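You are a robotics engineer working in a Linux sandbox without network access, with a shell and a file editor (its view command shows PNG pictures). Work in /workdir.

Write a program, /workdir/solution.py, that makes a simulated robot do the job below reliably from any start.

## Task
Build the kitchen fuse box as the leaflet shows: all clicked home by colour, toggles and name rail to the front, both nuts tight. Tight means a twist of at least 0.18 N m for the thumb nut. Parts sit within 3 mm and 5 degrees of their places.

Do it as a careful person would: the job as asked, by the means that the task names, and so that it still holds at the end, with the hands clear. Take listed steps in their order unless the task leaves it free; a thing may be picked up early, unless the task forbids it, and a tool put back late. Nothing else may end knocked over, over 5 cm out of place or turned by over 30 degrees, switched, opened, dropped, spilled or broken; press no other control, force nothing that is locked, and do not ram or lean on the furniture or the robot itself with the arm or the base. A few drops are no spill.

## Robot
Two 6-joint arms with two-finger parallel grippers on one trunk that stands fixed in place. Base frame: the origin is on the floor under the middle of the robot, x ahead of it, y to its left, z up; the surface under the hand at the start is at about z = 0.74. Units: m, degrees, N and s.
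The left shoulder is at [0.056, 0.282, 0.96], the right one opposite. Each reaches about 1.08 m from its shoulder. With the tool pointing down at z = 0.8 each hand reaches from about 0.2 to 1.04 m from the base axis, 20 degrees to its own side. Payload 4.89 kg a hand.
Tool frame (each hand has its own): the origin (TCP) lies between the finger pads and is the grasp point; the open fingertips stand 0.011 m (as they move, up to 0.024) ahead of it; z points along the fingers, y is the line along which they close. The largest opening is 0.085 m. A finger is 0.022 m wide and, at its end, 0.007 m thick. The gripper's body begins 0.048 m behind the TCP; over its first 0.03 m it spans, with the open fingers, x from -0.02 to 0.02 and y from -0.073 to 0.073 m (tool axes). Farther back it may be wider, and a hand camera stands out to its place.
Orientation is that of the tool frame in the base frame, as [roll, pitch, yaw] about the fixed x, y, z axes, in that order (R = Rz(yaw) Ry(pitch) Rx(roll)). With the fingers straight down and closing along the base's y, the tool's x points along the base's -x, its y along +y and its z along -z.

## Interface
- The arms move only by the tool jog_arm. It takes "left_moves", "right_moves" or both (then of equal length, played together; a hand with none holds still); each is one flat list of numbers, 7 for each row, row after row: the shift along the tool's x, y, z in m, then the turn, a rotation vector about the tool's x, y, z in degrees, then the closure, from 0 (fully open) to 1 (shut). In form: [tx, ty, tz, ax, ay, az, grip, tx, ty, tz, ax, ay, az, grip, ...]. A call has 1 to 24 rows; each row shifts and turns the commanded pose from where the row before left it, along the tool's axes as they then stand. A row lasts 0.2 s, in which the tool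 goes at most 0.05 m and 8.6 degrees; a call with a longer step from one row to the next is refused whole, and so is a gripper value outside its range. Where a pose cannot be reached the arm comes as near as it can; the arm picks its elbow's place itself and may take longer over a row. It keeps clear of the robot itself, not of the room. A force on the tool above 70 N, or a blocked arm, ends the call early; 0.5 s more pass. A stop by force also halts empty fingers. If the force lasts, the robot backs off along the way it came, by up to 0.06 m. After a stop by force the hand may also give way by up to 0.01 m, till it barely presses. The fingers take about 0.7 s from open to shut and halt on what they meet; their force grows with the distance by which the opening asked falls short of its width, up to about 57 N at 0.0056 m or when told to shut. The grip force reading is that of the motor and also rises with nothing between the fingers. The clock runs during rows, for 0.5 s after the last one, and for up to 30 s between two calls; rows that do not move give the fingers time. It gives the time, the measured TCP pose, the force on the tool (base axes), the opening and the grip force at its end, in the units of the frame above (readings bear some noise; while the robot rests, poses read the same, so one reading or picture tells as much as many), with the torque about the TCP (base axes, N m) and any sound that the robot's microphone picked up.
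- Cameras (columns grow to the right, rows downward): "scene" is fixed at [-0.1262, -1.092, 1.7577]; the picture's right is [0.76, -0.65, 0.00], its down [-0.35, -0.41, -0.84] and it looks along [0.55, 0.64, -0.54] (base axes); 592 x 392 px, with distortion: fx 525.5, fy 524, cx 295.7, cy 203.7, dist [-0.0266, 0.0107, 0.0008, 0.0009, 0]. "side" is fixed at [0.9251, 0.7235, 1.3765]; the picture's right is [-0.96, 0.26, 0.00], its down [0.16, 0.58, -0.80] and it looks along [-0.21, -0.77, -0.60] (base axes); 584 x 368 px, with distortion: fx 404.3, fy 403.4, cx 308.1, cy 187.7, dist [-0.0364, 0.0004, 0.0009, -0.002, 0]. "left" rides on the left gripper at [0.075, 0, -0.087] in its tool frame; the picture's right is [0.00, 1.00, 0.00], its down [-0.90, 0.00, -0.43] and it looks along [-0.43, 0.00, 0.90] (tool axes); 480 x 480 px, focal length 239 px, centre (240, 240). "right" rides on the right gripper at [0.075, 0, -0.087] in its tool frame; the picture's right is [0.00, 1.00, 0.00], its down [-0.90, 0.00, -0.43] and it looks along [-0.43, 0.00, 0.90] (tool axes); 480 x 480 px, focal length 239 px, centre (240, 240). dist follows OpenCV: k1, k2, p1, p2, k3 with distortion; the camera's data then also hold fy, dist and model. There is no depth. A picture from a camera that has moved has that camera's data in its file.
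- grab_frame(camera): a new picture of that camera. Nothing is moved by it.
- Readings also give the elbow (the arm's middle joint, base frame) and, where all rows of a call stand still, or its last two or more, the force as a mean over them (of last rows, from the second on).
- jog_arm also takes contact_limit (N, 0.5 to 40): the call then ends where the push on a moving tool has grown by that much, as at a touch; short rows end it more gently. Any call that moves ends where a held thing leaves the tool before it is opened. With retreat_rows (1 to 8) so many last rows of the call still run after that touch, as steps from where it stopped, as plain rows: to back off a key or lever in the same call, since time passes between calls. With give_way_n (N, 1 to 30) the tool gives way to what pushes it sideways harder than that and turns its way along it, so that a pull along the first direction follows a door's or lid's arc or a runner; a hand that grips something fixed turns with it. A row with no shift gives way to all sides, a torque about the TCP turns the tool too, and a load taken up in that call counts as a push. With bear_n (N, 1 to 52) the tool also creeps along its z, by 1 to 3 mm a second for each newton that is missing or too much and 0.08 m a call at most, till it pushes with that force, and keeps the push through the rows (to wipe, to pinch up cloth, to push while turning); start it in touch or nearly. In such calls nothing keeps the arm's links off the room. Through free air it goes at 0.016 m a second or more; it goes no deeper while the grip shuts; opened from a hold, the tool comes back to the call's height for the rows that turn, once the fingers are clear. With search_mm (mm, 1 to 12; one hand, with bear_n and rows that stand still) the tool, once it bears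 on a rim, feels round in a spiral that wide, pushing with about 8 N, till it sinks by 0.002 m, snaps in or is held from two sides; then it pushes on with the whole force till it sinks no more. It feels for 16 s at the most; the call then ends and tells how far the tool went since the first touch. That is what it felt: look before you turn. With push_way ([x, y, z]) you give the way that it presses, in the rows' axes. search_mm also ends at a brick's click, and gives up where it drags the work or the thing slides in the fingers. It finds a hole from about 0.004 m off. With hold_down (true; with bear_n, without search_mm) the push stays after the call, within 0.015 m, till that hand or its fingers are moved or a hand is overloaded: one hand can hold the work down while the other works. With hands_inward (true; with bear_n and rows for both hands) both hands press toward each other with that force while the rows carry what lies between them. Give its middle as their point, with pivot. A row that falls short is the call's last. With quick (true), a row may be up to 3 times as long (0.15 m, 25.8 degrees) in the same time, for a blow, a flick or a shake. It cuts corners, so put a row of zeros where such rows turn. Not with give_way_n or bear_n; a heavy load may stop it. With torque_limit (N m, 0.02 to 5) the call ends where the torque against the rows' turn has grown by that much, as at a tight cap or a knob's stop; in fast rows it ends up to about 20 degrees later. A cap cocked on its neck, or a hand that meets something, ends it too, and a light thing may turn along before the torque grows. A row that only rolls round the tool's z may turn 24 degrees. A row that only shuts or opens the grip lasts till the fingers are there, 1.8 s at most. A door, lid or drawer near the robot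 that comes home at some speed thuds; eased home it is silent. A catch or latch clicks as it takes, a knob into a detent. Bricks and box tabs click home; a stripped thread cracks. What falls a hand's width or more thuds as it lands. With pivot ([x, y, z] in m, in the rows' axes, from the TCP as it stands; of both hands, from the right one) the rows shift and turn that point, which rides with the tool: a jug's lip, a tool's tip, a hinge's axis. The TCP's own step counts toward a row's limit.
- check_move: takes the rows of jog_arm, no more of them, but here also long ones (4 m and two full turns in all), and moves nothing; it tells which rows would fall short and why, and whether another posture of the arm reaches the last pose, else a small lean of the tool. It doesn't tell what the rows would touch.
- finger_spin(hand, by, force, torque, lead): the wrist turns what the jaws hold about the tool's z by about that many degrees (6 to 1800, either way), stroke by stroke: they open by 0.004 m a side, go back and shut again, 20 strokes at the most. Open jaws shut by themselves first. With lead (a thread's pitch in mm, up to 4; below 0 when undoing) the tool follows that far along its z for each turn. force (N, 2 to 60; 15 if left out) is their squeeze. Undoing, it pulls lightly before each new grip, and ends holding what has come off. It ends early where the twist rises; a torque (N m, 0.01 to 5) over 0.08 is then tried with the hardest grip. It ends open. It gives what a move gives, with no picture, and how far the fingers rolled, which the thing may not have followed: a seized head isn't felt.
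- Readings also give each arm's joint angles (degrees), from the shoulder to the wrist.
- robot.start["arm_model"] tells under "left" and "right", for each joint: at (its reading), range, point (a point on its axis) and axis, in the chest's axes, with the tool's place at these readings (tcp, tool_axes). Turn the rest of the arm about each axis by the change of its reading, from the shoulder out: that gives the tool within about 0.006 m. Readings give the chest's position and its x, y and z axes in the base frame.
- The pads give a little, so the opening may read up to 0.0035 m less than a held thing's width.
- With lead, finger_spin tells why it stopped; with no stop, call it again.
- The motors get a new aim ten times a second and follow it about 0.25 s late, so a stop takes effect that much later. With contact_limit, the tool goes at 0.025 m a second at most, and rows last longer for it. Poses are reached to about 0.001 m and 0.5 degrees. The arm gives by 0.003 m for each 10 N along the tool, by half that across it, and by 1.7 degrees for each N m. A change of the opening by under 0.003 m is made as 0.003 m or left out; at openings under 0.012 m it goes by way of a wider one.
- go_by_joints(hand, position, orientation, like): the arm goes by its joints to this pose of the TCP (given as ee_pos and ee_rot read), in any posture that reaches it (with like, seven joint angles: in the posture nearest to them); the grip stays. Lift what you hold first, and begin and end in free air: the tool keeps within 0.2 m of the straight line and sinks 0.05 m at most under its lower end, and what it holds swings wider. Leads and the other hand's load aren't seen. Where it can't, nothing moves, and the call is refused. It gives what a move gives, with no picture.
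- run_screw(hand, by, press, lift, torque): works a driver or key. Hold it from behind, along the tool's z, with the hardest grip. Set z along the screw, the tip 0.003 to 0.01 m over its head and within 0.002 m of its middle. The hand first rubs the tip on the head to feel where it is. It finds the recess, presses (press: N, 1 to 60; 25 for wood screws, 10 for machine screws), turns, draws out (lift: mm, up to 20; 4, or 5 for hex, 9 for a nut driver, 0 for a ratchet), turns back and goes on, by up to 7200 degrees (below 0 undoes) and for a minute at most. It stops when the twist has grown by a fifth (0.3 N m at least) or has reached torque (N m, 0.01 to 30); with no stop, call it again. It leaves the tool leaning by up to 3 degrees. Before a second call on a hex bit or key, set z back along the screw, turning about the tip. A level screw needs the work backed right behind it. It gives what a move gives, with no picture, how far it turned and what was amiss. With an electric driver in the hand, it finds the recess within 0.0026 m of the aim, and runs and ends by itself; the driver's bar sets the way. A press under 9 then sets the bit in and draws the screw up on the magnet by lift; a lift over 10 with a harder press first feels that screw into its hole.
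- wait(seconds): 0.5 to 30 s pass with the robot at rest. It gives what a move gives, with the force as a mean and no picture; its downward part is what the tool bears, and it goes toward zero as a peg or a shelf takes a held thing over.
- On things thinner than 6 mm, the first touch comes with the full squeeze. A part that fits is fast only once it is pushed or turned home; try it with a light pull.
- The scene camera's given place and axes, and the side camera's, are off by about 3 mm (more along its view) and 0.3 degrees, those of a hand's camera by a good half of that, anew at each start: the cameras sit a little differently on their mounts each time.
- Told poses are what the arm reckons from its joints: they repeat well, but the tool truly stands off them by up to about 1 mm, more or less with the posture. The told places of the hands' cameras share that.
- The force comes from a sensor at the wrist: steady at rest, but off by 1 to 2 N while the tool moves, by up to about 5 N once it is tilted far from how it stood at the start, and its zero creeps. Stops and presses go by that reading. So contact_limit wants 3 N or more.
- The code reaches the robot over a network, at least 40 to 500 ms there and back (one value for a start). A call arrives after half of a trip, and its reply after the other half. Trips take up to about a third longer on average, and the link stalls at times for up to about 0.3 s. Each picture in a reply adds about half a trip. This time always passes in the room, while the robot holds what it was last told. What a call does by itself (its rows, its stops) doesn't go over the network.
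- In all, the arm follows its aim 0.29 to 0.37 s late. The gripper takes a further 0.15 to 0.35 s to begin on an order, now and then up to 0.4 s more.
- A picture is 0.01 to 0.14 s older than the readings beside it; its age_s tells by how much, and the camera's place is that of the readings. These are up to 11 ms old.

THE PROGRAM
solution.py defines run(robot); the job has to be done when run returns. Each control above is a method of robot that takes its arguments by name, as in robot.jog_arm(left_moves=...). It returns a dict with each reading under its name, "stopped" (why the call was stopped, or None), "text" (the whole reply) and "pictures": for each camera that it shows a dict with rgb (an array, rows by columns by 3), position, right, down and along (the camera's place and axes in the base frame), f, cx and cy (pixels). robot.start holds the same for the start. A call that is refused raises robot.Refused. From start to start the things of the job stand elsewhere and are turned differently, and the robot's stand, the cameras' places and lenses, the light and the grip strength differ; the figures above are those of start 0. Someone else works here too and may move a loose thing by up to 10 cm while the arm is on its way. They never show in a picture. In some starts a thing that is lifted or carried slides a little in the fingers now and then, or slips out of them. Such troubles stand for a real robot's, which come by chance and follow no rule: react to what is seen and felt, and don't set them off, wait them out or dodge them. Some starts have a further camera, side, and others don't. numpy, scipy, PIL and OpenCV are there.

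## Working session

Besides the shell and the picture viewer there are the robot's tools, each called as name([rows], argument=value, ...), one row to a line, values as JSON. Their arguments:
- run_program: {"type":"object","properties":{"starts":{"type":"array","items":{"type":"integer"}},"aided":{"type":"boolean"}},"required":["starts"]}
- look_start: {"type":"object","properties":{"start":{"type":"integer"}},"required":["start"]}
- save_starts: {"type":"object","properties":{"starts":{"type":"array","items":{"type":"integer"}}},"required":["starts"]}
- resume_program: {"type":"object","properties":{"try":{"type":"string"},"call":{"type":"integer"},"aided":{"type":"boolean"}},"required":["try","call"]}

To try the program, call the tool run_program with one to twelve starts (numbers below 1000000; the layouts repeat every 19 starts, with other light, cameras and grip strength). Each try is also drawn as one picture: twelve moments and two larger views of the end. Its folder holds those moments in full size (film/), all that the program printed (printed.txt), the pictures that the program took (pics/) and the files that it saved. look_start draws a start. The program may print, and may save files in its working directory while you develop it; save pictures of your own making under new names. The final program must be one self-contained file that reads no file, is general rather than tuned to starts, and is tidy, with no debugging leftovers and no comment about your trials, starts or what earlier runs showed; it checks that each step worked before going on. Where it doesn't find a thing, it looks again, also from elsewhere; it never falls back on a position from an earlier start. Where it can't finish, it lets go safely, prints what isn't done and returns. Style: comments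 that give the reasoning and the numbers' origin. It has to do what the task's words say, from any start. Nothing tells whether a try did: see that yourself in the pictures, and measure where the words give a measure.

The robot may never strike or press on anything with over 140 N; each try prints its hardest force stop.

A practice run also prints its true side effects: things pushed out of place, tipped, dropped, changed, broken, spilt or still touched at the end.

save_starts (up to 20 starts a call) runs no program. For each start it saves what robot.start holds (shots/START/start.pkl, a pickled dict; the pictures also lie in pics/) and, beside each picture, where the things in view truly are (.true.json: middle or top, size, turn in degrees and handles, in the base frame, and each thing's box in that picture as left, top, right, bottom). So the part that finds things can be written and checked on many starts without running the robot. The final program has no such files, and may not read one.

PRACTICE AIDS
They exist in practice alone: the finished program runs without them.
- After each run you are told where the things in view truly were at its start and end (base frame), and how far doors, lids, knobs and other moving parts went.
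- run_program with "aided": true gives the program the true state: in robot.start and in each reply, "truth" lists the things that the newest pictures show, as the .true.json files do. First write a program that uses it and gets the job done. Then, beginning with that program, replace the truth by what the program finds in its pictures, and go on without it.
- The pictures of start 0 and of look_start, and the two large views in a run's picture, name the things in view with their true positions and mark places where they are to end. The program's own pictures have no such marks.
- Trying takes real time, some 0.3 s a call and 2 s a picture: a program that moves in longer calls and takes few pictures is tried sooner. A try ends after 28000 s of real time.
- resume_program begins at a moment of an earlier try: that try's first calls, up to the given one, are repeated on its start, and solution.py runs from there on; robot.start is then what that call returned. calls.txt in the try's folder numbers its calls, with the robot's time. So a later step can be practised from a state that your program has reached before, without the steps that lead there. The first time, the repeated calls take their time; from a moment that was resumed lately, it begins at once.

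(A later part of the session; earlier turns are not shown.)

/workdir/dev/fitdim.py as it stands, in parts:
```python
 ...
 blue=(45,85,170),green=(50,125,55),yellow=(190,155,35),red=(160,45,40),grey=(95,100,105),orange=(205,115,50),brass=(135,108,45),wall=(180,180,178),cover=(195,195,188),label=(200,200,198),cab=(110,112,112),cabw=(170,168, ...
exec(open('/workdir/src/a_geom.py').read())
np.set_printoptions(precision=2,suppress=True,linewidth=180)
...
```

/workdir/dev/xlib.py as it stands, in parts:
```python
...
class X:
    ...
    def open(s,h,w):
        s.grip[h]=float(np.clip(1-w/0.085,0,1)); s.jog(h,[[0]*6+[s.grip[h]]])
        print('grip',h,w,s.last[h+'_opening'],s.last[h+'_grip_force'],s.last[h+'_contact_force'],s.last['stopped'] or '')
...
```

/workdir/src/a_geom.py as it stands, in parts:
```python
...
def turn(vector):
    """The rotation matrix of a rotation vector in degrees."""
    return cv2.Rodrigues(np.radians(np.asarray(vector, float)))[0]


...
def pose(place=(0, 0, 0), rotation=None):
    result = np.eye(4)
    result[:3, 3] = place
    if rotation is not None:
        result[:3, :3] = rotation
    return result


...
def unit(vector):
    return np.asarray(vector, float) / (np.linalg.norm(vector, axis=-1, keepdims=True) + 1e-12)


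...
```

View /workdir/tmp/v.png

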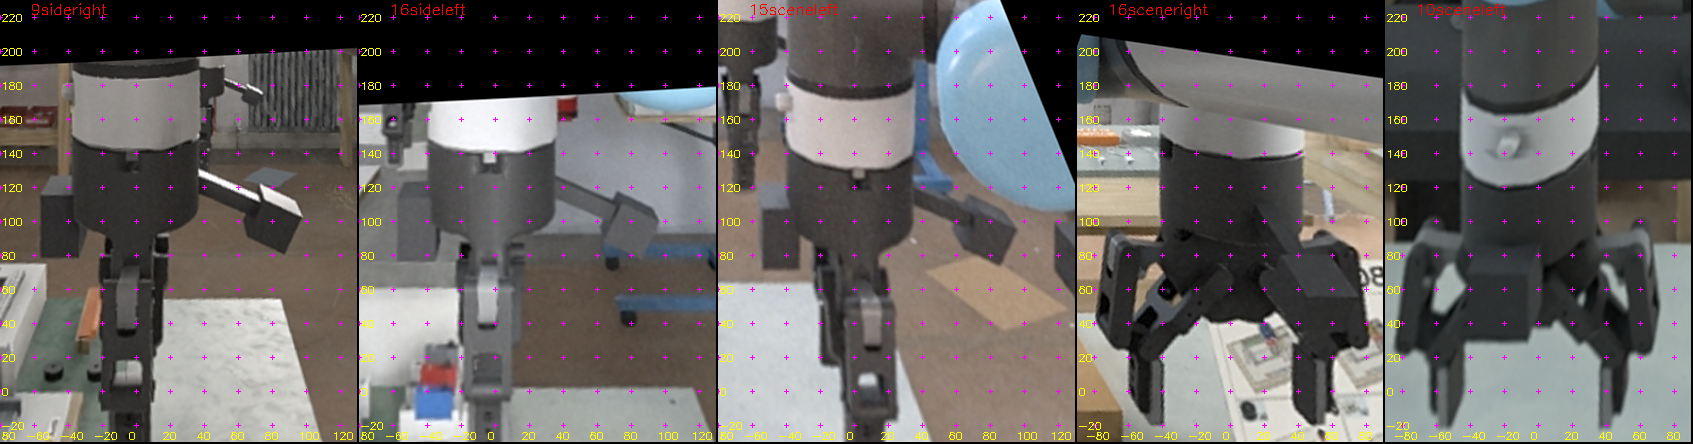

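```bash
cd /workdir; ls -la . src dev runs
```

```text
.:
total 48
drwxr-xr-x  9 agent agent 4096 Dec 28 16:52 .
drwxr-xr-x 22 root  root  4096 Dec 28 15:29 ..
drwxr-xr-x  2 agent agent 4096 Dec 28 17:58 dev
drwxr-xr-x  2 agent agent 4096 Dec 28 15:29 pics
drwxr-xr-x  7 agent agent 4096 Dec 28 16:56 runs
drwxr-xr-x 21 agent agent 4096 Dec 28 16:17 shots
-rw-r--r--  1 agent agent 8082 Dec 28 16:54 solution.py
drwxr-xr-x  2 agent agent 4096 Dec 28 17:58 src
drwxr-xr-x  3 agent agent 4096 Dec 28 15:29 start0
drwxr-xr-x  2 agent agent 4096 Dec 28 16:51 tmp

dev:
total 84
drwxr-xr-x 2 agent agent 4096 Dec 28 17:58 .
drwxr-xr-x 9 agent agent 4096 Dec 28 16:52 ..
-rw-r--r-- 1 agent agent  322 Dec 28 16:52 box.json
-rw-r--r-- 1 agent agent 4807 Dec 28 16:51 cams.pkl
-rw-r--r-- 1 agent agent 2515 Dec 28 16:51 dims.json
-rw-r--r-- 1 agent agent  498 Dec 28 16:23 e1.py
-rw-r--r-- 1 agent agent 1002 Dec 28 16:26 e2.py
-rw-r--r-- 1 agent agent 2100 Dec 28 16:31 e3.py
-rw-r--r-- 1 agent agent 3387 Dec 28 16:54 e4.py
-rw-r--r-- 1 agent agent 3934 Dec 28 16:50 fit1.py
-rw-r--r-- 1 agent agent 6860 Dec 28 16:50 fitdim.py
-rw-r--r-- 1 agent agent  759 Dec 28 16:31 kin0.py
-rw-r--r-- 1 agent agent 1151 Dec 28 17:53 m.py
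-rw-r--r-- 1 agent agent  842 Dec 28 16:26 mont.py
-rw-r--r-- 1 agent agent  224 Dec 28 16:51 mount.npy
-rw-r--r-- 1 agent agent  267 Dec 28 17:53 pp.sh
-rw-r--r-- 1 agent agent 1863 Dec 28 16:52 rect.py
-rw-r--r-- 1 agent agent 1846 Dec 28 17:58 t1.py
-rw-r--r-- 1 agent agent 3936 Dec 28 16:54 xlib.py

runs:
total 28
drwxr-xr-x 7 agent agent 4096 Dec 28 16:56 .
drwxr-xr-x 9 agent agent 4096 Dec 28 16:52 ..
drwxr-xr-x 4 agent agent 4096 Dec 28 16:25 002_start0
drwxr-xr-x 4 agent agent 4096 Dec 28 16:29 003_start0
drwxr-xr-x 4 agent agent 4096 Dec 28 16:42 004_start2
drwxr-xr-x 4 agent agent 4096 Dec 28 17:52 005_start2
drwxr-xr-x 4 agent agent 4096 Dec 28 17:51 005_start3

src:
total 36
drwxr-xr-x 2 agent agent 4096 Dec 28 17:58 .
drwxr-xr-x 9 agent agent 4096 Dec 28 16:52 ..
-rw-r--r-- 1 agent agent 5601 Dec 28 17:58 a_geom.py
-rw-r--r-- 1 agent agent 8759 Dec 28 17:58 b_parts.py
-rw-r--r-- 1 agent agent 7140 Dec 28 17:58 c_arm.py
```

```bash
cd /workdir; cat src/a_geom.py src/b_parts.py
```

```text
import functools
import itertools

import cv2
import numpy as np
from scipy.spatial import ConvexHull
from scipy.spatial.transform import Rotation

# Lengths are mm and angles degrees throughout; only the robot's own calls are in m. A pose is a 4 x 4 matrix.
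X, Y, Z = np.eye(3)


# ---------------------------------------------------------------------------------------------------- poses

def turn(vector):
    """The rotation matrix of a rotation vector in degrees."""
    return cv2.Rodrigues(np.radians(np.asarray(vector, float)))[0]


def turn_of(rotation):
    """The rotation vector, in degrees, of a rotation matrix."""
    return np.degrees(Rotation.from_matrix(rotation[:3, :3]).as_rotvec())


def pose(place=(0, 0, 0), rotation=None):
    result = np.eye(4)
    result[:3, 3] = place
    if rotation is not None:
        result[:3, :3] = rotation
    return result


def inverse(frame):
    return pose(-frame[:3, :3].T @ frame[:3, 3], frame[:3, :3].T)


def apply(frame, points):
    return np.asarray(points, float) @ frame[:3, :3].T + frame[:3, 3]


def shifted(frame, by):
    return pose(frame[:3, 3] + by, frame[:3, :3])


def turned(frame, vector, about):
    """The frame turned by a rotation vector (world axes) about a point."""
    rotation = turn(vector)
    return pose(about + rotation @ (frame[:3, 3] - about), rotation @ frame[:3, :3])


def apart(a, b):
    """The distance and the angle between two poses."""
    cosine = (np.trace(a[:3, :3].T @ b[:3, :3]) - 1) / 2
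    return np.linalg.norm(a[:3, 3] - b[:3, 3]), np.degrees(np.arccos(np.clip(cosine, -1, 1)))


def unit(vector):
    return np.asarray(vector, float) / (np.linalg.norm(vector, axis=-1, keepdims=True) + 1e-12)


# ---------------------------------------------------------------------------------------------------- shapes

def box(xs, ys, zs, colour):
    return np.array(list(itertools.product(xs, ys, zs)), float), colour


def prism(xs, outline, colour):
    """A convex outline in y and z, drawn out along x."""
    return np.array([(x, y, z) for x in xs for y, z in outline], float), colour


def cylinder(x, y, radius, zs, colour, sides=20):
    angles = np.arange(sides) * 2 * np.pi / sides
    return np.array([(x + radius * np.cos(a), y + radius * np.sin(a), z) for z in zs for a in angles]), colour


def both(span):
    """A span and its mirror image."""
    return [tuple(span), (-span[1], -span[0])]


class Shape:
    """A rigid thing as a union of coloured convex solids, with what ray casting and edge fitting need of it."""

    def __init__(self, solids, spacing=3.0):
        planes, self.first, edges = [], [], []
        self.first_corner = np.cumsum([0] + [len(corners) for corners, _ in solids[:-1]])
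        for (corners, _), offset in zip(solids, self.first_corner):
            hull = ConvexHull(corners)
            self.first.append(sum(map(len, planes)))
            planes.append(hull.equations[np.unique(hull.equations.round(4) + 0.0, axis=0, return_index=True)[1]])
            for i, (triangle, neighbours) in enumerate(zip(hull.simplices, hull.neighbors)):
                for k, j in enumerate(neighbours):
                    if i < j and hull.equations[i, :3] @ hull.equations[j, :3] < 0.9999:
                        edges.append(np.delete(triangle, k) + offset)
        self.solid_of = np.repeat(np.arange(len(solids)), [len(p) for p in planes])
        self.normals, self.offsets = np.vstack(planes)[:, :3], np.vstack(planes)[:, 3]
        self.colours = np.array([COLOURS[colour] for _, colour in solids], float)
        self.names = np.array([colour for _, colour in solids])
        self.corners = np.vstack([corners for corners, _ in solids])
        self.low, self.high = self.corners.min(0), self.corners.max(0)
        self.middle, self.radius = (self.low + self.high) / 2, np.linalg.norm(self.high - self.low) / 2
        # Points along the edges, without those that lie buried in another solid or come twice.
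        ends, shares = [], []
        for a, b in edges:
            count = int(np.linalg.norm(self.corners[b] - self.corners[a]) / spacing + 0.4)
            ends += [(a, b)] * count
            shares += list((np.arange(count) + 0.5) / max(count, 1))
        ends, shares = np.array(ends), np.array(shares)[:, None]
        points = self.corners[ends[:, 0]] * (1 - shares) + self.corners[ends[:, 1]] * shares
        keep = np.unique(points.round(1) + 0.0, axis=0, return_index=True)[1]
        keep = np.sort(keep[self.distance(points[keep]) > -0.05])
        self.ends, self.shares, self.edge_points = ends[keep], shares[keep], points[keep]
        self.edge_ways = unit(self.corners[self.ends[:, 1]] - self.corners[self.ends[:, 0]])

    def distance(self, points):
        """How far the points are outside (never overrated); below zero inside."""
        return np.maximum.reduceat(points @ self.normals.T + self.offsets, self.first, axis=1).min(1)

    def cast(self, origin, ways):
        """For rays from one origin: how far each goes to its first hit (inf for none) and which face that is."""
        slope = ways @ self.normals.T
        slope[np.abs(slope) < 1e-9] = 1e-9
        reach = -(self.normals @ origin + self.offsets) / slope
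        entries = np.where(slope < 0, reach, -np.inf)
        enter = np.maximum.reduceat(entries, self.first, axis=1)
        leave = np.minimum.reduceat(np.where(slope > 0, reach, np.inf), self.first, axis=1)
        enter[(enter > leave) | (enter < 0)] = np.inf
        solid = enter.argmin(1)
        return enter.min(1), np.where(self.solid_of == solid[:, None], entries, -np.inf).argmax(1)


# ---------------------------------------------------------------------------------------------------- the kit
# All sizes were measured by fitting these solids to close pictures taken from many sides. The box's frame has its
# origin on the mat under the middle of the base, x along the rail (to the right, seen from the front), y to the
# back and z up. Each part's frame has the same axes when the part is home, and its origin under the part's middle.

# What the cameras show for each material in middling light, on a face that looks up.
COLOURS = dict(white=(200, 202, 202), plate=(165, 169, 172), wall=(180, 182, 182), cover=(195, 196, 192),
               wood=(138, 122, 96), steel=(128, 134, 140), dark=(78, 82, 87), black=(40, 40, 42), mat=(64, 92, 76),
               table=(150, 160, 155), blue=(48, 88, 170), green=(52, 122, 56), yellow=(188, 154, 38),
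               red=(160, 48, 44), grey=(96, 101, 107), orange=(205, 116, 56), brass=(128, 104, 50))
ROW = ["yellow", "blue", "blue", "grey", "grey", "red"]  # the breakers after the leakage switch, as on the leaflet
PITCH = 18  # of the breakers on the rail
PLATE = 25.5  # the top of the base's plate, on which bars, breakers and cover sit
TABLE = -10.7  # the table's top
STUD_X, STUD_TOP, COVER_TOP = 100, 99, PLATE + 60


def base_solids():
    solids = [box((-130, 130), (-90, 90), (0, 17), "wood"), box((-117.7, 117.7), (-77.7, 77.7), (17, PLATE), "plate"),
              box((-73, 73), (-17.7, 17.7), (PLATE, 32.2), "steel")]
    print_depth = (PLATE - 1, PLATE + 0.1)
    for side, colour in ((-1, "blue"), (1, "green")):
        solids += [box((side * 73, side * 79.7), (-21.8, 21.8), (PLATE, 45.3), "dark"),
                   cylinder(side * STUD_X, 0, 8, (PLATE, 83), "plate", 12),
                   cylinder(side * STUD_X, 0, 3, (83, STUD_TOP), "steel", 8),
                   box((side * 30, side * 60), (55, 63), print_depth, colour)]
        # A bar's holder: two U-shaped walls, 3 thick and 6 high.
        solids += [box(np.add(xs, side * 45), (48.5, 69.5), (PLATE, 31.4), "wall") for xs in both((35.5, 38.5))]
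        solids += [box(np.add(xs, side * 45), np.add(ys, 59), (PLATE, 31.4), "wall")
                   for xs in both((12.2, 35.5)) for ys in both((7.5, 10.5))]
    solids.append(box((-71.7, -36.7), (-71.4, -60.6), print_depth, "white"))
    for i, colour in enumerate(ROW):
        solids.append(box(np.add((-35.7, -18.7), i * PITCH), (-71.4, -60.6), print_depth, colour))
    return solids


def device_solids(half, colour):
    """A breaker or the leakage switch: two feet, a body with the busbar's slot in front, a nose and the toggle."""
    xs = (-half, half)
    feet = [box((1 - half, half - 1), ys, (0, 6.7), "white") for ys in both((17.9, 41))]
    return feet + [box(xs, (-41, 41), (6.7, 32), "white"), box(xs, (-41, -34.7), (32, 44), "white"),
                   box(xs, (-31.3, 41), (32, 44), "white"), box(xs, (-22.5, 22.5), (44, 66), colour),
                   box((3.2 - half, half - 3.2), (-15.4, -8.6), (66, 72.5), "black")]


def cover_solids():
    """A lid with a window, two square holes and the name rail, on four walls."""
    lid = (57.5, 60)
    solids = [box((-118, 118), ys, lid, "cover") for ys in both((23.7, 78))]
    solids += [box(xs, ys, lid, "cover") for xs in both((73.3, 118)) for ys in both((4.2, 23.7))]
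    solids += [box(xs, (-4.2, 4.2), lid, "cover") for xs in both((73.3, 95.8)) + both((104.2, 118))]
    solids += [box(xs, (-78, 78), (0, lid[0]), "cover") for xs in both((115.5, 118))]
    solids += [box((-115.5, 115.5), ys, (0, lid[0]), "cover") for ys in both((75.5, 78))]
    return solids + [box((-74, 74), (-48, -32), (60, 72.4), "steel"),
                     box((-71.5, 71.5), (-45.5, -34.5), (72, 72.5), "white")]


class Kind:
    """A kind of part.

    shape: its looks. bulk: its outer form, for collisions. centre: its centre of mass, roughly.
    zones: where it can be pinched, as (axis of the pinch, low corner, high corner); the first is the zone by which
    it is put home. twins: the turns that leave it looking and working the same.
    """

    def __init__(self, name, solids, bulk, centre, zones, twins=()):
        self.name, self.centre, self.zones = name, np.array(centre, float), zones
        self.shape = Shape(solids)
        self.bulk = Shape(bulk or solids, spacing=7)
        self.twins = [np.eye(4)] + [turned(np.eye(4), vector, self.shape.middle) for vector in twins]
        self.round = name == "thumb nut"
        self.rests = self.find_rests()

    def find_rests(self):
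        """The poses in which it can lie on a level top at z = 0: upright first, then the steadiest."""
        hull, rests = ConvexHull(self.bulk.corners), []
        planes = hull.equations[np.unique(hull.equations.round(4) + 0.0, axis=0, return_index=True)[1]]
        for plane in planes:
            down = plane[:3]
            axis = np.cross(down, -Z)
            rest = pose(rotation=turn(180 * Y if down[2] > 0.999 else unit(axis) * np.degrees(np.arccos(-down[2]))))
            centre = apply(rest, self.centre)
            rest = shifted(rest, (-centre[0], -centre[1], -plane[3]))
            corners = apply(rest, self.bulk.corners)
            footing = -ConvexHull(corners[corners[:, 2] < 0.01, :2]).equations[:, 2].max()
            tipping = np.degrees(np.arctan2(footing, centre[2] - plane[3]))
            upright = down[2] < -0.999
            twin_known = any(np.allclose(apply(twin, down) - twin[:3, 3], -other[2, :3], atol=0.01)
                             for twin in self.twins for _, other in rests)
            if (tipping > 9 or upright) and not twin_known:
                rests.append((1000 if upright else tipping, rest))
        return [rest for _, rest in sorted(rests, key=lambda item: -item[0])]


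def device(name, half, colour):
    xs = (-half, half)
    bulk = [box(xs, (-41, 41), (0, 44), "white"), box(xs, (-22.5, 22.5), (44, 66), colour),
            box((3.2 - half, half - 3.2), (-15.4, -8.6), (66, 72.5), "black")]
    zones = [(1, (-half, -22.5, 44), (half, 22.5, 66)), (0, (-half, -30, 8), (half, 41, 44)),
             (0, (-half, -22.5, 25), (half, 22.5, 66)), (2, (-half, 23, 0), (half, 41, 44)),
             (2, (-half, -41, 0), (half, -23, 44))]
    return Kind(name, device_solids(half, colour), bulk, (0, 0, 30), zones)


def bar(name, colour):
    solids = [box((-34.8, 34.8), (-7, 7), (0, 17.2), colour), box((-32, 32), (-4, 4), (17.2, 21.6), "brass")]
    zones = [(1, (-35, -7, 0), (35, 7, 17)), (0, (-35, -7, 0), (35, 7, 17)), (2, (-32, -4, 0), (32, 4, 21.6))]
    return Kind(name, solids, None, (0, 0, 10.5), zones, [180 * Z])


SWITCH = device("earth leakage switch", 17.3, "white")
BREAKERS = {colour: device(colour + " breaker", 8.4, colour) for colour in dict.fromkeys(ROW)}
NEUTRAL_BAR, EARTH_BAR = bar("neutral bar", "blue"), bar("earth bar", "green")
BUSBAR = Kind("busbar", [box((-71, 71), (-13, 13), (8, 11.5), "orange"), box((-71, 71), (-13, -6), (11.5, 20.7), "orange"),
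                         box((-68, 68), (8.1, 9.9), (0, 8), "brass")], None, (0, -2, 11),
              [(1, (-71, -13, 11.5), (71, -6, 20.7)), (1, (-71, -13, 8), (71, 13, 11.5)), (2, (-71, -13, 8), (71, -6, 20.7))])
COVER = Kind("cover", cover_solids(), None, (0, -2, 42), [(1, (-74, -48, 60), (74, -32, 72.5))])
NUT = Kind("thumb nut", [cylinder(0, 0, 13.5, (0, 14), "black", 24)], [cylinder(0, 0, 13.6, (0, 14), "black", 12)],
           (0, 0, 7), [(1, (-5, -13.5, 0), (5, 13.5, 14))], [180 * Y])
BASE = Kind("base", base_solids(), None, (0, 0, 15), [])

# The leaflet's steps in their order, each with the part's place in the box's frame.
STEPS = [(NEUTRAL_BAR, (-45, 59, PLATE)), (EARTH_BAR, (45, 59, PLATE)), (SWITCH, (-54, 0, PLATE)),
         *[(BREAKERS[colour], (-27 + i * PITCH, 0, PLATE)) for i, colour in enumerate(ROW)],
         (BUSBAR, (0, -42, PLATE + 36)), (COVER, (0, 0, PLATE)),
         (NUT, (-STUD_X, 0, COVER_TOP)), (NUT, (STUD_X, 0, COVER_TOP))]

# The workplace, in the box's frame: table, wiring board with the busbar's slotted rest, and the bench to the right.
FURNITURE = [box((-410, 410), (-390, 700), (-50, TABLE), "table"), box((-399.5, 399.5), (-140, 199.5), (TABLE, 0), "mat"),
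             box((-390, -240), (-83, -71.3), (0, 20.7), "wood"), box((-390, -240), (-68.7, -62), (0, 20.7), "wood")]
BENCH = [box((428, 1200), (-138, 700), (124, 160), "steel"), box((440, 1200), (-120, 700), (-700, 124), "wall"),
         box((520, 1200), (-100, 700), (160, 215), "wall")]
# The leaflet leans back by 30 degrees; this wedge holds all of the space behind the board where it may stand.
LEAFLET = [prism((-270, 270), [(214, TABLE), (372, 262), (560, 262), (560, TABLE)], "cover")]
WORKPLACE = Shape(FURNITURE + BENCH, spacing=40)
```

```bash
cd /workdir; cat src/c_arm.py dev/t1.py
```

```text
# ---------------------------------------------------------------------------------------------------- the arms
# Link lengths are those of robot.start["arm_model"]. The left arm is the mirror image of the right one.

SHOULDER = np.array([60.0, -420.0, 960.0])
UPPER_ARM, FOREARM, SIDE_STEP, WRIST_LINK, TOOL_LENGTH = 425.0, 392.0, 134.0, 100.0, 242.1
# Joint ranges, less a reserve; the elbow is kept off full stretch and the fifth joint off its singular ends.
JOINT_LOW, JOINT_HIGH = np.array([-100, -60, 13, -55, 20, -170]), np.array([100, 105, 155, 240, 160, 170])
OPEN = 85.0
DOWN = turn(180 * Y)  # fingers down, camera toward the robot
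# The camera in the tool's frame; its axes are the picture's right, the picture's down and the way it looks.
CAMERA = pose((75, 0, -87), Rotation.from_matrix([[0, -0.9023, -0.4311], [1, 0, 0], [0, -0.4311, 0.9023]]).as_matrix())


def mirror(side):
    return np.array([1.0, 1.0 if side == "right" else -1.0, 1.0])


def dot(a, b):
    return np.einsum("...i,...i", a, b)


def joints_for(side, tools):
    """The joint angles for one or many tool poses, elbow up; NaN where the arm is too short."""
    x, z, place = (tools[..., :3, k] * mirror(side) for k in (0, 2, 3))
    wrist = place - TOOL_LENGTH * z - SHOULDER
    with np.errstate(invalid="ignore"):
        swing = np.arctan2(wrist[..., 1], wrist[..., 0]) - np.arcsin(SIDE_STEP / np.hypot(wrist[..., 0], wrist[..., 1]))
        outward = np.stack([np.cos(swing), np.sin(swing), 0 * swing], -1)
        across = np.cross(Z, outward)
        link = unit(np.cross(z, across))
        far, high = dot(wrist - WRIST_LINK * link, outward), (wrist - WRIST_LINK * link)[..., 2]
        elbow = np.arccos((far ** 2 + high ** 2 - UPPER_ARM ** 2 - FOREARM ** 2) / (2 * UPPER_ARM * FOREARM))
        lift = np.arctan2(far, high) - np.arctan2(FOREARM * np.sin(elbow), UPPER_ARM + FOREARM * np.cos(elbow))
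        nod = lift + elbow - np.arctan2(link[..., 2], dot(link, outward))
        roll = np.arctan2(dot(np.cross(x, link), z), -dot(link, x))
        return np.degrees(np.stack([swing, lift, elbow, nod, np.arccos(dot(z, across)), roll], -1))


def in_range(joints):
    return ((joints >= JOINT_LOW) & (joints <= JOINT_HIGH)).all(-1)


def posture(side, joints):
    """For joint angles: the tool's pose, and balls (centre, radius) that cover the arm's links."""
    swing, lift, elbow, nod, lean, roll = np.radians(joints)
    outward = np.array([np.cos(swing), np.sin(swing), 0])
    across = np.array([-outward[1], outward[0], 0])
    knee = SHOULDER + UPPER_ARM * (np.sin(lift) * outward + np.cos(lift) * Z)
    first = knee + FOREARM * (np.sin(lift + elbow) * outward + np.cos(lift + elbow) * Z)
    rise = lift + elbow - nod
    link = np.cos(rise) * outward + np.sin(rise) * Z
    z = np.cos(lean) * across + np.sin(lean) * (np.sin(rise) * outward - np.cos(rise) * Z)
    x = -np.cos(roll) * link - np.sin(roll) * np.cross(z, link)
    second = first + SIDE_STEP * across + WRIST_LINK * link
    rods = [(SHOULDER + 138 * across, knee + 138 * across, 62, 7), (knee, knee + 138 * across, 62, 3),
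            (knee + 7 * across, first + 7 * across, 43, 12), (first - 15 * across, first + 127 * across, 45, 6),
            (second - 115 * link, second + 10 * link, 45, 6), (second - 20 * z, second + 70 * z, 44, 5)]
    balls = np.vstack([np.c_[np.linspace(a, b, count) * mirror(side), np.full(count, r)] for a, b, r, count in rods])
    x, z = x * mirror(side), z * mirror(side)
    return pose((second + TOOL_LENGTH * z * mirror(side)) * mirror(side), np.stack([x, np.cross(z, x), z], 1)), balls


def reach_of_tips(opening):
    """How far the fingertips stand ahead of the TCP: they swing on links 57.5 long, from 11 when open to 24."""
    return np.sqrt(57.5 ** 2 - (opening / 2 - 5.5) ** 2) - 33


def hand_solids(opening):
    """The hand in the tool's frame, as measured in pictures of it; the fingers come first."""
    tip, inner = reach_of_tips(opening), opening / 2
    fingers, links = [], []
    for s in (-1, 1):
        fingers += [box((-11, 11), (s * inner, s * (inner + 7.2)), (tip - 37.5, tip), "black"),
                    prism((-8, 8), [(s * (inner + y), tip - z) for y, z in ((7, 7), (11.5, 11), (13, 38), (7, 38))], "black")]
        knuckle, outer = np.array([inner + 7.7, tip - 47]), np.array([inner + 25.7, tip - 53.5])
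        for half, rod in ((19.5, [knuckle, (13.2, -80)]), (13, [knuckle, outer, (inner + 22, -92), (30, -88)])):
            outline = [(s * (y + dy), z + dz) for y, z in rod for dy, dz in ((7.5, 3), (3, 7.5), (-3, 7.5), (-7.5, 3), (0, -7))]
            links.append(prism((-half, half), outline, "black"))
    return fingers + links + [
        box((-20, 20), (-26, 26), (-90, -48), "black"), cylinder(0, 0, 40.5, (-175, -84), "black", 12),
        box((-57, -34), (-19, 19), (-126, -84), "black"), box((-47, -38), (-7, 7), (-175, -150), "black")]


CAMERA_BODY = [(np.array([(x, y, z) for y in (-17, 17) for x, z in ((62, -93), (88, -79), (100, -106), (74, -123))], float), "black"),
               box((36, 74), (-8, 8), (-134, -106), "black")]


@functools.lru_cache(maxsize=None)
def hand_points(opening):
    """Points all over the hand for collision tests, and for each whether it is on a finger. Opening in whole mm."""
    solids = hand_solids(opening) + CAMERA_BODY
    points = []
    for i, (corners, _) in enumerate(solids):
        spacing = 5.5 if i < 4 else 14
        rim = Shape([(corners, "black")], spacing=spacing * 0.6)
        cloud = np.vstack([corners, rim.edge_points])
        keep = np.unique(np.round(cloud / spacing), axis=0, return_index=True)[1]
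        points.append(np.vstack([corners, cloud[keep[keep >= len(corners)]]]) if i < 4 else cloud[keep])
    return np.vstack(points), np.arange(sum(map(len, points))) < sum(map(len, points[:4]))


class Obstacles:
    """Convex solids in the robot's frame, for asking how near points come to any of them."""

    def __init__(self, placed):
        self.planes, low, high = [], [], []
        for shape, frame in placed:
            normals = shape.normals @ frame[:3, :3].T
            self.planes += np.split(np.c_[normals, shape.offsets - normals @ frame[:3, 3]], shape.first[1:])
            corners = apply(frame, shape.corners)
            low.append(np.minimum.reduceat(corners, shape.first_corner))
            high.append(np.maximum.reduceat(corners, shape.first_corner))
        self.low, self.high = np.vstack(low), np.vstack(high)

    def clearance(self, points, radii=0.0, enough=25.0):
        """The least distance of points (or balls) from the solids, or enough if it is more than that."""
        reach = enough + np.reshape(radii, (-1, 1))
        near = np.flatnonzero(((self.low < (points + reach).max(0)) & (self.high > (points - reach).min(0))).all(1))
        if not len(near):
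            return enough
        planes = np.vstack([self.planes[i] for i in near])
        first = np.cumsum([0] + [len(self.planes[i]) for i in near[:-1]])
        distances = np.maximum.reduceat(planes[:, :3] @ points.T + planes[:, 3:], first)
        return min(enough, (distances.min(0) - radii).min())
import time,pickle,glob,re
t=time.time()
for f in sorted(glob.glob('/workdir/src/[a-c]_*.py')): exec(open(f).read())
print('load',time.time()-t); np.set_printoptions(precision=1,suppress=True,linewidth=170)
for k in (SWITCH,BREAKERS['red'],NEUTRAL_BAR,BUSBAR,COVER,NUT): print(k.name,len(k.shape.edge_points),len(k.shape.normals),[(-r[2,:3]).round(2).tolist() for r in k.rests])
# against logged readings with lean
def rd(p,r): return pose(np.array(p)*1000,Rotation.from_euler('xyz',r,degrees=True).as_matrix())
txt=open('/workdir/runs/003_start0/printed.txt').read()
T=pose((1123.8-203.5,-76-12,1018.6+37.6),None)
rng=np.random.default_rng(0)
for side in('left','right'):
    for _ in range(3):
        q=rng.uniform(JOINT_LOW*0.5+10,JOINT_HIGH*0.8); T,b=posture(side,q); print(abs(joints_for(side,T)-q).max().round(6),end=' ')
d=pickle.load(open('/workdir/shots/0/start.pkl','rb'))
for side in('left','right'):
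    m=d['arm_model'][side]; dq=np.array([10,20,0,-30,25,-35,50.]); T=pose(np.array(m['tcp'])*1000,np.array(m['tool_axes']).T)
    for j in range(6,-1,-1): T=turned(T,np.array(m['axis'][j])*dq[j],np.array(m['point'][j])*1000)
    T=shifted(T,(0,0,960)); print(side,joints_for(side,T),np.delete(np.array(m['at'])+dq,2))
t=time.time(); p,f=hand_points(40); print(len(p),f.sum(),time.time()-t)
ims=[]
for f,w in(('004_start2/base0',85),('005_start2/brk1_a',45),('005_start2/bus_a',7),('005_start2/nut_a',27)):
    p=pickle.load(open(f'/workdir/runs/{f}.pkl','rb')); im=(255*(p['rgb'][...,::-1]/255.)**0.6).astype(np.uint8).copy()
    for c,_ in hand_solids(w)[:9]:
        q=apply(inverse(CAMERA),c); uv=q[:,:2]/np.maximum(q[:,2:],5)*239.1+239.5
        cv2.polylines(im,[cv2.convexHull(uv.astype(np.int32))],True,(255,0,255))
    ims.append(im[200:])
cv2.imwrite('/workdir/tmp/v.png',np.vstack([np.hstack(ims[:2]),np.hstack(ims[2:])]))
```

```bash
cd /workdir; python3 - <<'E'
s=open('src/b_parts.py').read()
s=s.replace("""            axis = np.cross(down, -Z)
            rest = pose(rotation=turn(180 * Y if down[2] > 0.999 else unit(axis) * np.degrees(np.arccos(-down[2]))))
""","""            axis = np.cross(down, -Z)
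            angle = np.degrees(np.arctan2(np.linalg.norm(axis), -down[2]))
            rest = pose(rotation=turn(180 * Y if down[2] > 0.999 else unit(axis) * angle))
""")
open('src/b_parts.py','w').write(s)
E
python3 dev/t1.py
```

```text
Traceback (most recent call last):
  File "/workdir/dev/t1.py", line 3, in <module>
    for f in sorted(glob.glob('/workdir/src/[a-c]_*.py')): exec(open(f).read())
                                                           ~~~~^^^^^^^^^^^^^^^^
  File "<string>", line 120, in <module>
  File "<string>", line 74, in __init__
  File "<string>", line 88, in find_rests
  File "scipy/spatial/_qhull.pyx", line 2492, in scipy.spatial._qhull.ConvexHull.__init__
  File "scipy/spatial/_qhull.pyx", line 280, in scipy.spatial._qhull._Qhull.__init__
ValueError: No points given
```

```bash
cd /workdir; sed -n 120p src/b_parts.py; python3 - <<'E'
exec(open('/workdir/src/a_geom.py').read())
s=open('/workdir/src/b_parts.py').read().replace("            footing = ","            print(self.name,plane.round(3),corners[:,2].min())\n            footing = ")
try: exec(s)
except Exception as e: print(e)
E
```

```text
COVER = Kind("cover", cover_solids(), None, (0, -2, 42), [(1, (-74, -48, 60), (74, -32, 72.5))])
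earth leakage switch [ -1.   -0.   -0.  -17.3] 0.0
earth leakage switch [ -0.897   0.      0.442 -44.672] 1.1657874665615964e-10
earth leakage switch [  0.  -1.   0. -41.] 0.0
earth leakage switch [  0.     -0.765   0.644 -59.698] 2.162181544917985e-11
earth leakage switch [ -0.     -0.675   0.738 -63.874] 9.943335044226842e-11
earth leakage switch [-0. -0. -1. -0.] 0.0
earth leakage switch [  0.    0.    1.  -72.5] 0.0
earth leakage switch [  0.      0.205   0.979 -69.207] -1.2229861567902844e-10
earth leakage switch [  0.      0.765   0.644 -59.698] 2.162181544917985e-11
earth leakage switch [  0.   1.  -0. -41.] 0.0
earth leakage switch [  0.897  -0.      0.442 -44.672] 1.1658585208351724e-10
earth leakage switch [  1.   -0.   -0.  -17.3] 0.0
yellow breaker [-1.  -0.  -0.  -8.4] 0.0
yellow breaker [ -0.897   0.      0.442 -36.687] 1.254534254258033e-10
yellow breaker [  0.  -1.   0. -41.] 0.0
yellow breaker [  0.     -0.765   0.644 -59.698] 2.162181544917985e-11
yellow breaker [ -0.     -0.675   0.738 -63.874] 9.944045586962602e-11
yellow breaker [-0. -0. -1. -0.] 0.0
yellow breaker [  0.    0.    1.  -72.5] 0.0
yellow breaker [  0.      0.205   0.979 -69.207] -1.2228440482431324e-10
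yellow breaker [  0.      0.765   0.644 -59.698] 2.162181544917985e-11
yellow breaker [  0.   1.  -0. -41.] 0.0
yellow breaker [  0.897  -0.      0.442 -36.687] 1.254534254258033e-10
yellow breaker [ 1.  -0.  -0.  -8.4] 0.0
blue breaker [-1.  -0.  -0.  -8.4] 0.0
blue breaker [ -0.897   0.      0.442 -36.687] 1.254534254258033e-10
blue breaker [  0.  -1.   0. -41.] 0.0
blue breaker [  0.     -0.765   0.644 -59.698] 2.162181544917985e-11
blue breaker [ -0.     -0.675   0.738 -63.874] 9.944045586962602e-11
blue breaker [-0. -0. -1. -0.] 0.0
blue breaker [  0.    0.    1.  -72.5] 0.0
blue breaker [  0.      0.205   0.979 -69.207] -1.2228440482431324e-10
blue breaker [  0.      0.765   0.644 -59.698] 2.162181544917985e-11
blue breaker [  0.   1.  -0. -41.] 0.0
blue breaker [  0.897  -0.      0.442 -36.687] 1.254534254258033e-10
blue breaker [ 1.  -0.  -0.  -8.4] 0.0
grey breaker [-1.  -0.  -0.  -8.4] 0.0
grey breaker [ -0.897   0.      0.442 -36.687] 1.254534254258033e-10
grey breaker [  0.  -1.   0. -41.] 0.0
grey breaker [  0.     -0.765   0.644 -59.698] 2.162181544917985e-11
grey breaker [ -0.     -0.675   0.738 -63.874] 9.944045586962602e-11
grey breaker [-0. -0. -1. -0.] 0.0
grey breaker [  0.    0.    1.  -72.5] 0.0
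grey breaker [  0.      0.205   0.979 -69.207] -1.2228440482431324e-10
grey breaker [  0.      0.765   0.644 -59.698] 2.162181544917985e-11
grey breaker [  0.   1.  -0. -41.] 0.0
grey breaker [  0.897  -0.      0.442 -36.687] 1.254534254258033e-10
grey breaker [ 1.  -0.  -0.  -8.4] 0.0
red breaker [-1.  -0.  -0.  -8.4] 0.0
red breaker [ -0.897   0.      0.442 -36.687] 1.254534254258033e-10
red breaker [  0.  -1.   0. -41.] 0.0
red breaker [  0.     -0.765   0.644 -59.698] 2.162181544917985e-11
red breaker [ -0.     -0.675   0.738 -63.874] 9.944045586962602e-11
red breaker [-0. -0. -1. -0.] 0.0
red breaker [  0.    0.    1.  -72.5] 0.0
red breaker [  0.      0.205   0.979 -69.207] -1.2228440482431324e-10
red breaker [  0.      0.765   0.644 -59.698] 2.162181544917985e-11
red breaker [  0.   1.  -0. -41.] 0.0
red breaker [  0.897  -0.      0.442 -36.687] 1.254534254258033e-10
red breaker [ 1.  -0.  -0.  -8.4] 0.0
neutral bar [ -1.   -0.   -0.  -34.8] 0.0
neutral bar [ -0.844  -0.      0.537 -38.594] -1.056577048075269e-11
neutral bar [ 0. -1.  0. -7.] 0.0
neutral bar [  0.     -0.826   0.563 -15.473] 2.69508859673806e-11
neutral bar [-0. -0. -1. -0.] 0.0
neutral bar [  0.    0.    1.  -21.6] -3.552713678800501e-15
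neutral bar [ -0.      0.826   0.563 -15.473] 2.695266232422e-11
neutral bar [ 0.  1. -0. -7.] 0.0
neutral bar [  0.844  -0.      0.537 -38.594] -1.056577048075269e-11
neutral bar [  1.   -0.   -0.  -34.8] 0.0
earth bar [ -1.   -0.   -0.  -34.8] 0.0
earth bar [ -0.844  -0.      0.537 -38.594] -1.056577048075269e-11
earth bar [ 0. -1.  0. -7.] 0.0
earth bar [  0.     -0.826   0.563 -15.473] 2.69508859673806e-11
earth bar [-0. -0. -1. -0.] 0.0
earth bar [  0.    0.    1.  -21.6] -3.552713678800501e-15
earth bar [ -0.      0.826   0.563 -15.473] 2.695266232422e-11
earth bar [ 0.  1. -0. -7.] 0.0
earth bar [  0.844  -0.      0.537 -38.594] -1.056577048075269e-11
earth bar [  1.   -0.   -0.  -34.8] 0.0
busbar [ -1.  -0.  -0. -71.] 1.2562395568238571e-11
busbar [ -0.936   0.     -0.351 -63.67 ] 3.090860900556436e-11
busbar [  0.  -1.   0. -13.] 1.2567724638756772e-11
busbar [-0.    -0.355 -0.935  2.872] -7.741807195316142e-12
busbar [ 0.  0. -1. -0.] 0.0
busbar [  0.    0.    1.  -20.7] -7.105427357601002e-15
busbar [  0.      0.436   0.9   -16.016] -4.129674380237702e-11
busbar [-0.     0.932 -0.361 -9.231] 4.60786964140425e-12
busbar [ -0.   1.  -0. -13.] 1.2567724638756772e-11
busbar [  0.936   0.     -0.351 -63.67 ] 3.090860900556436e-11
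busbar [  1.   0.   0. -71.] 1.2562395568238571e-11
cover [  -1.   -0.   -0. -118.] 0.0
cover [ -0.271   0.      0.963 -89.758] -1.0283116580467322e-09
cover [-4.00e-02  0.00e+00  9.99e-01 -7.53e+01] 2.799784249273884
No points given
```

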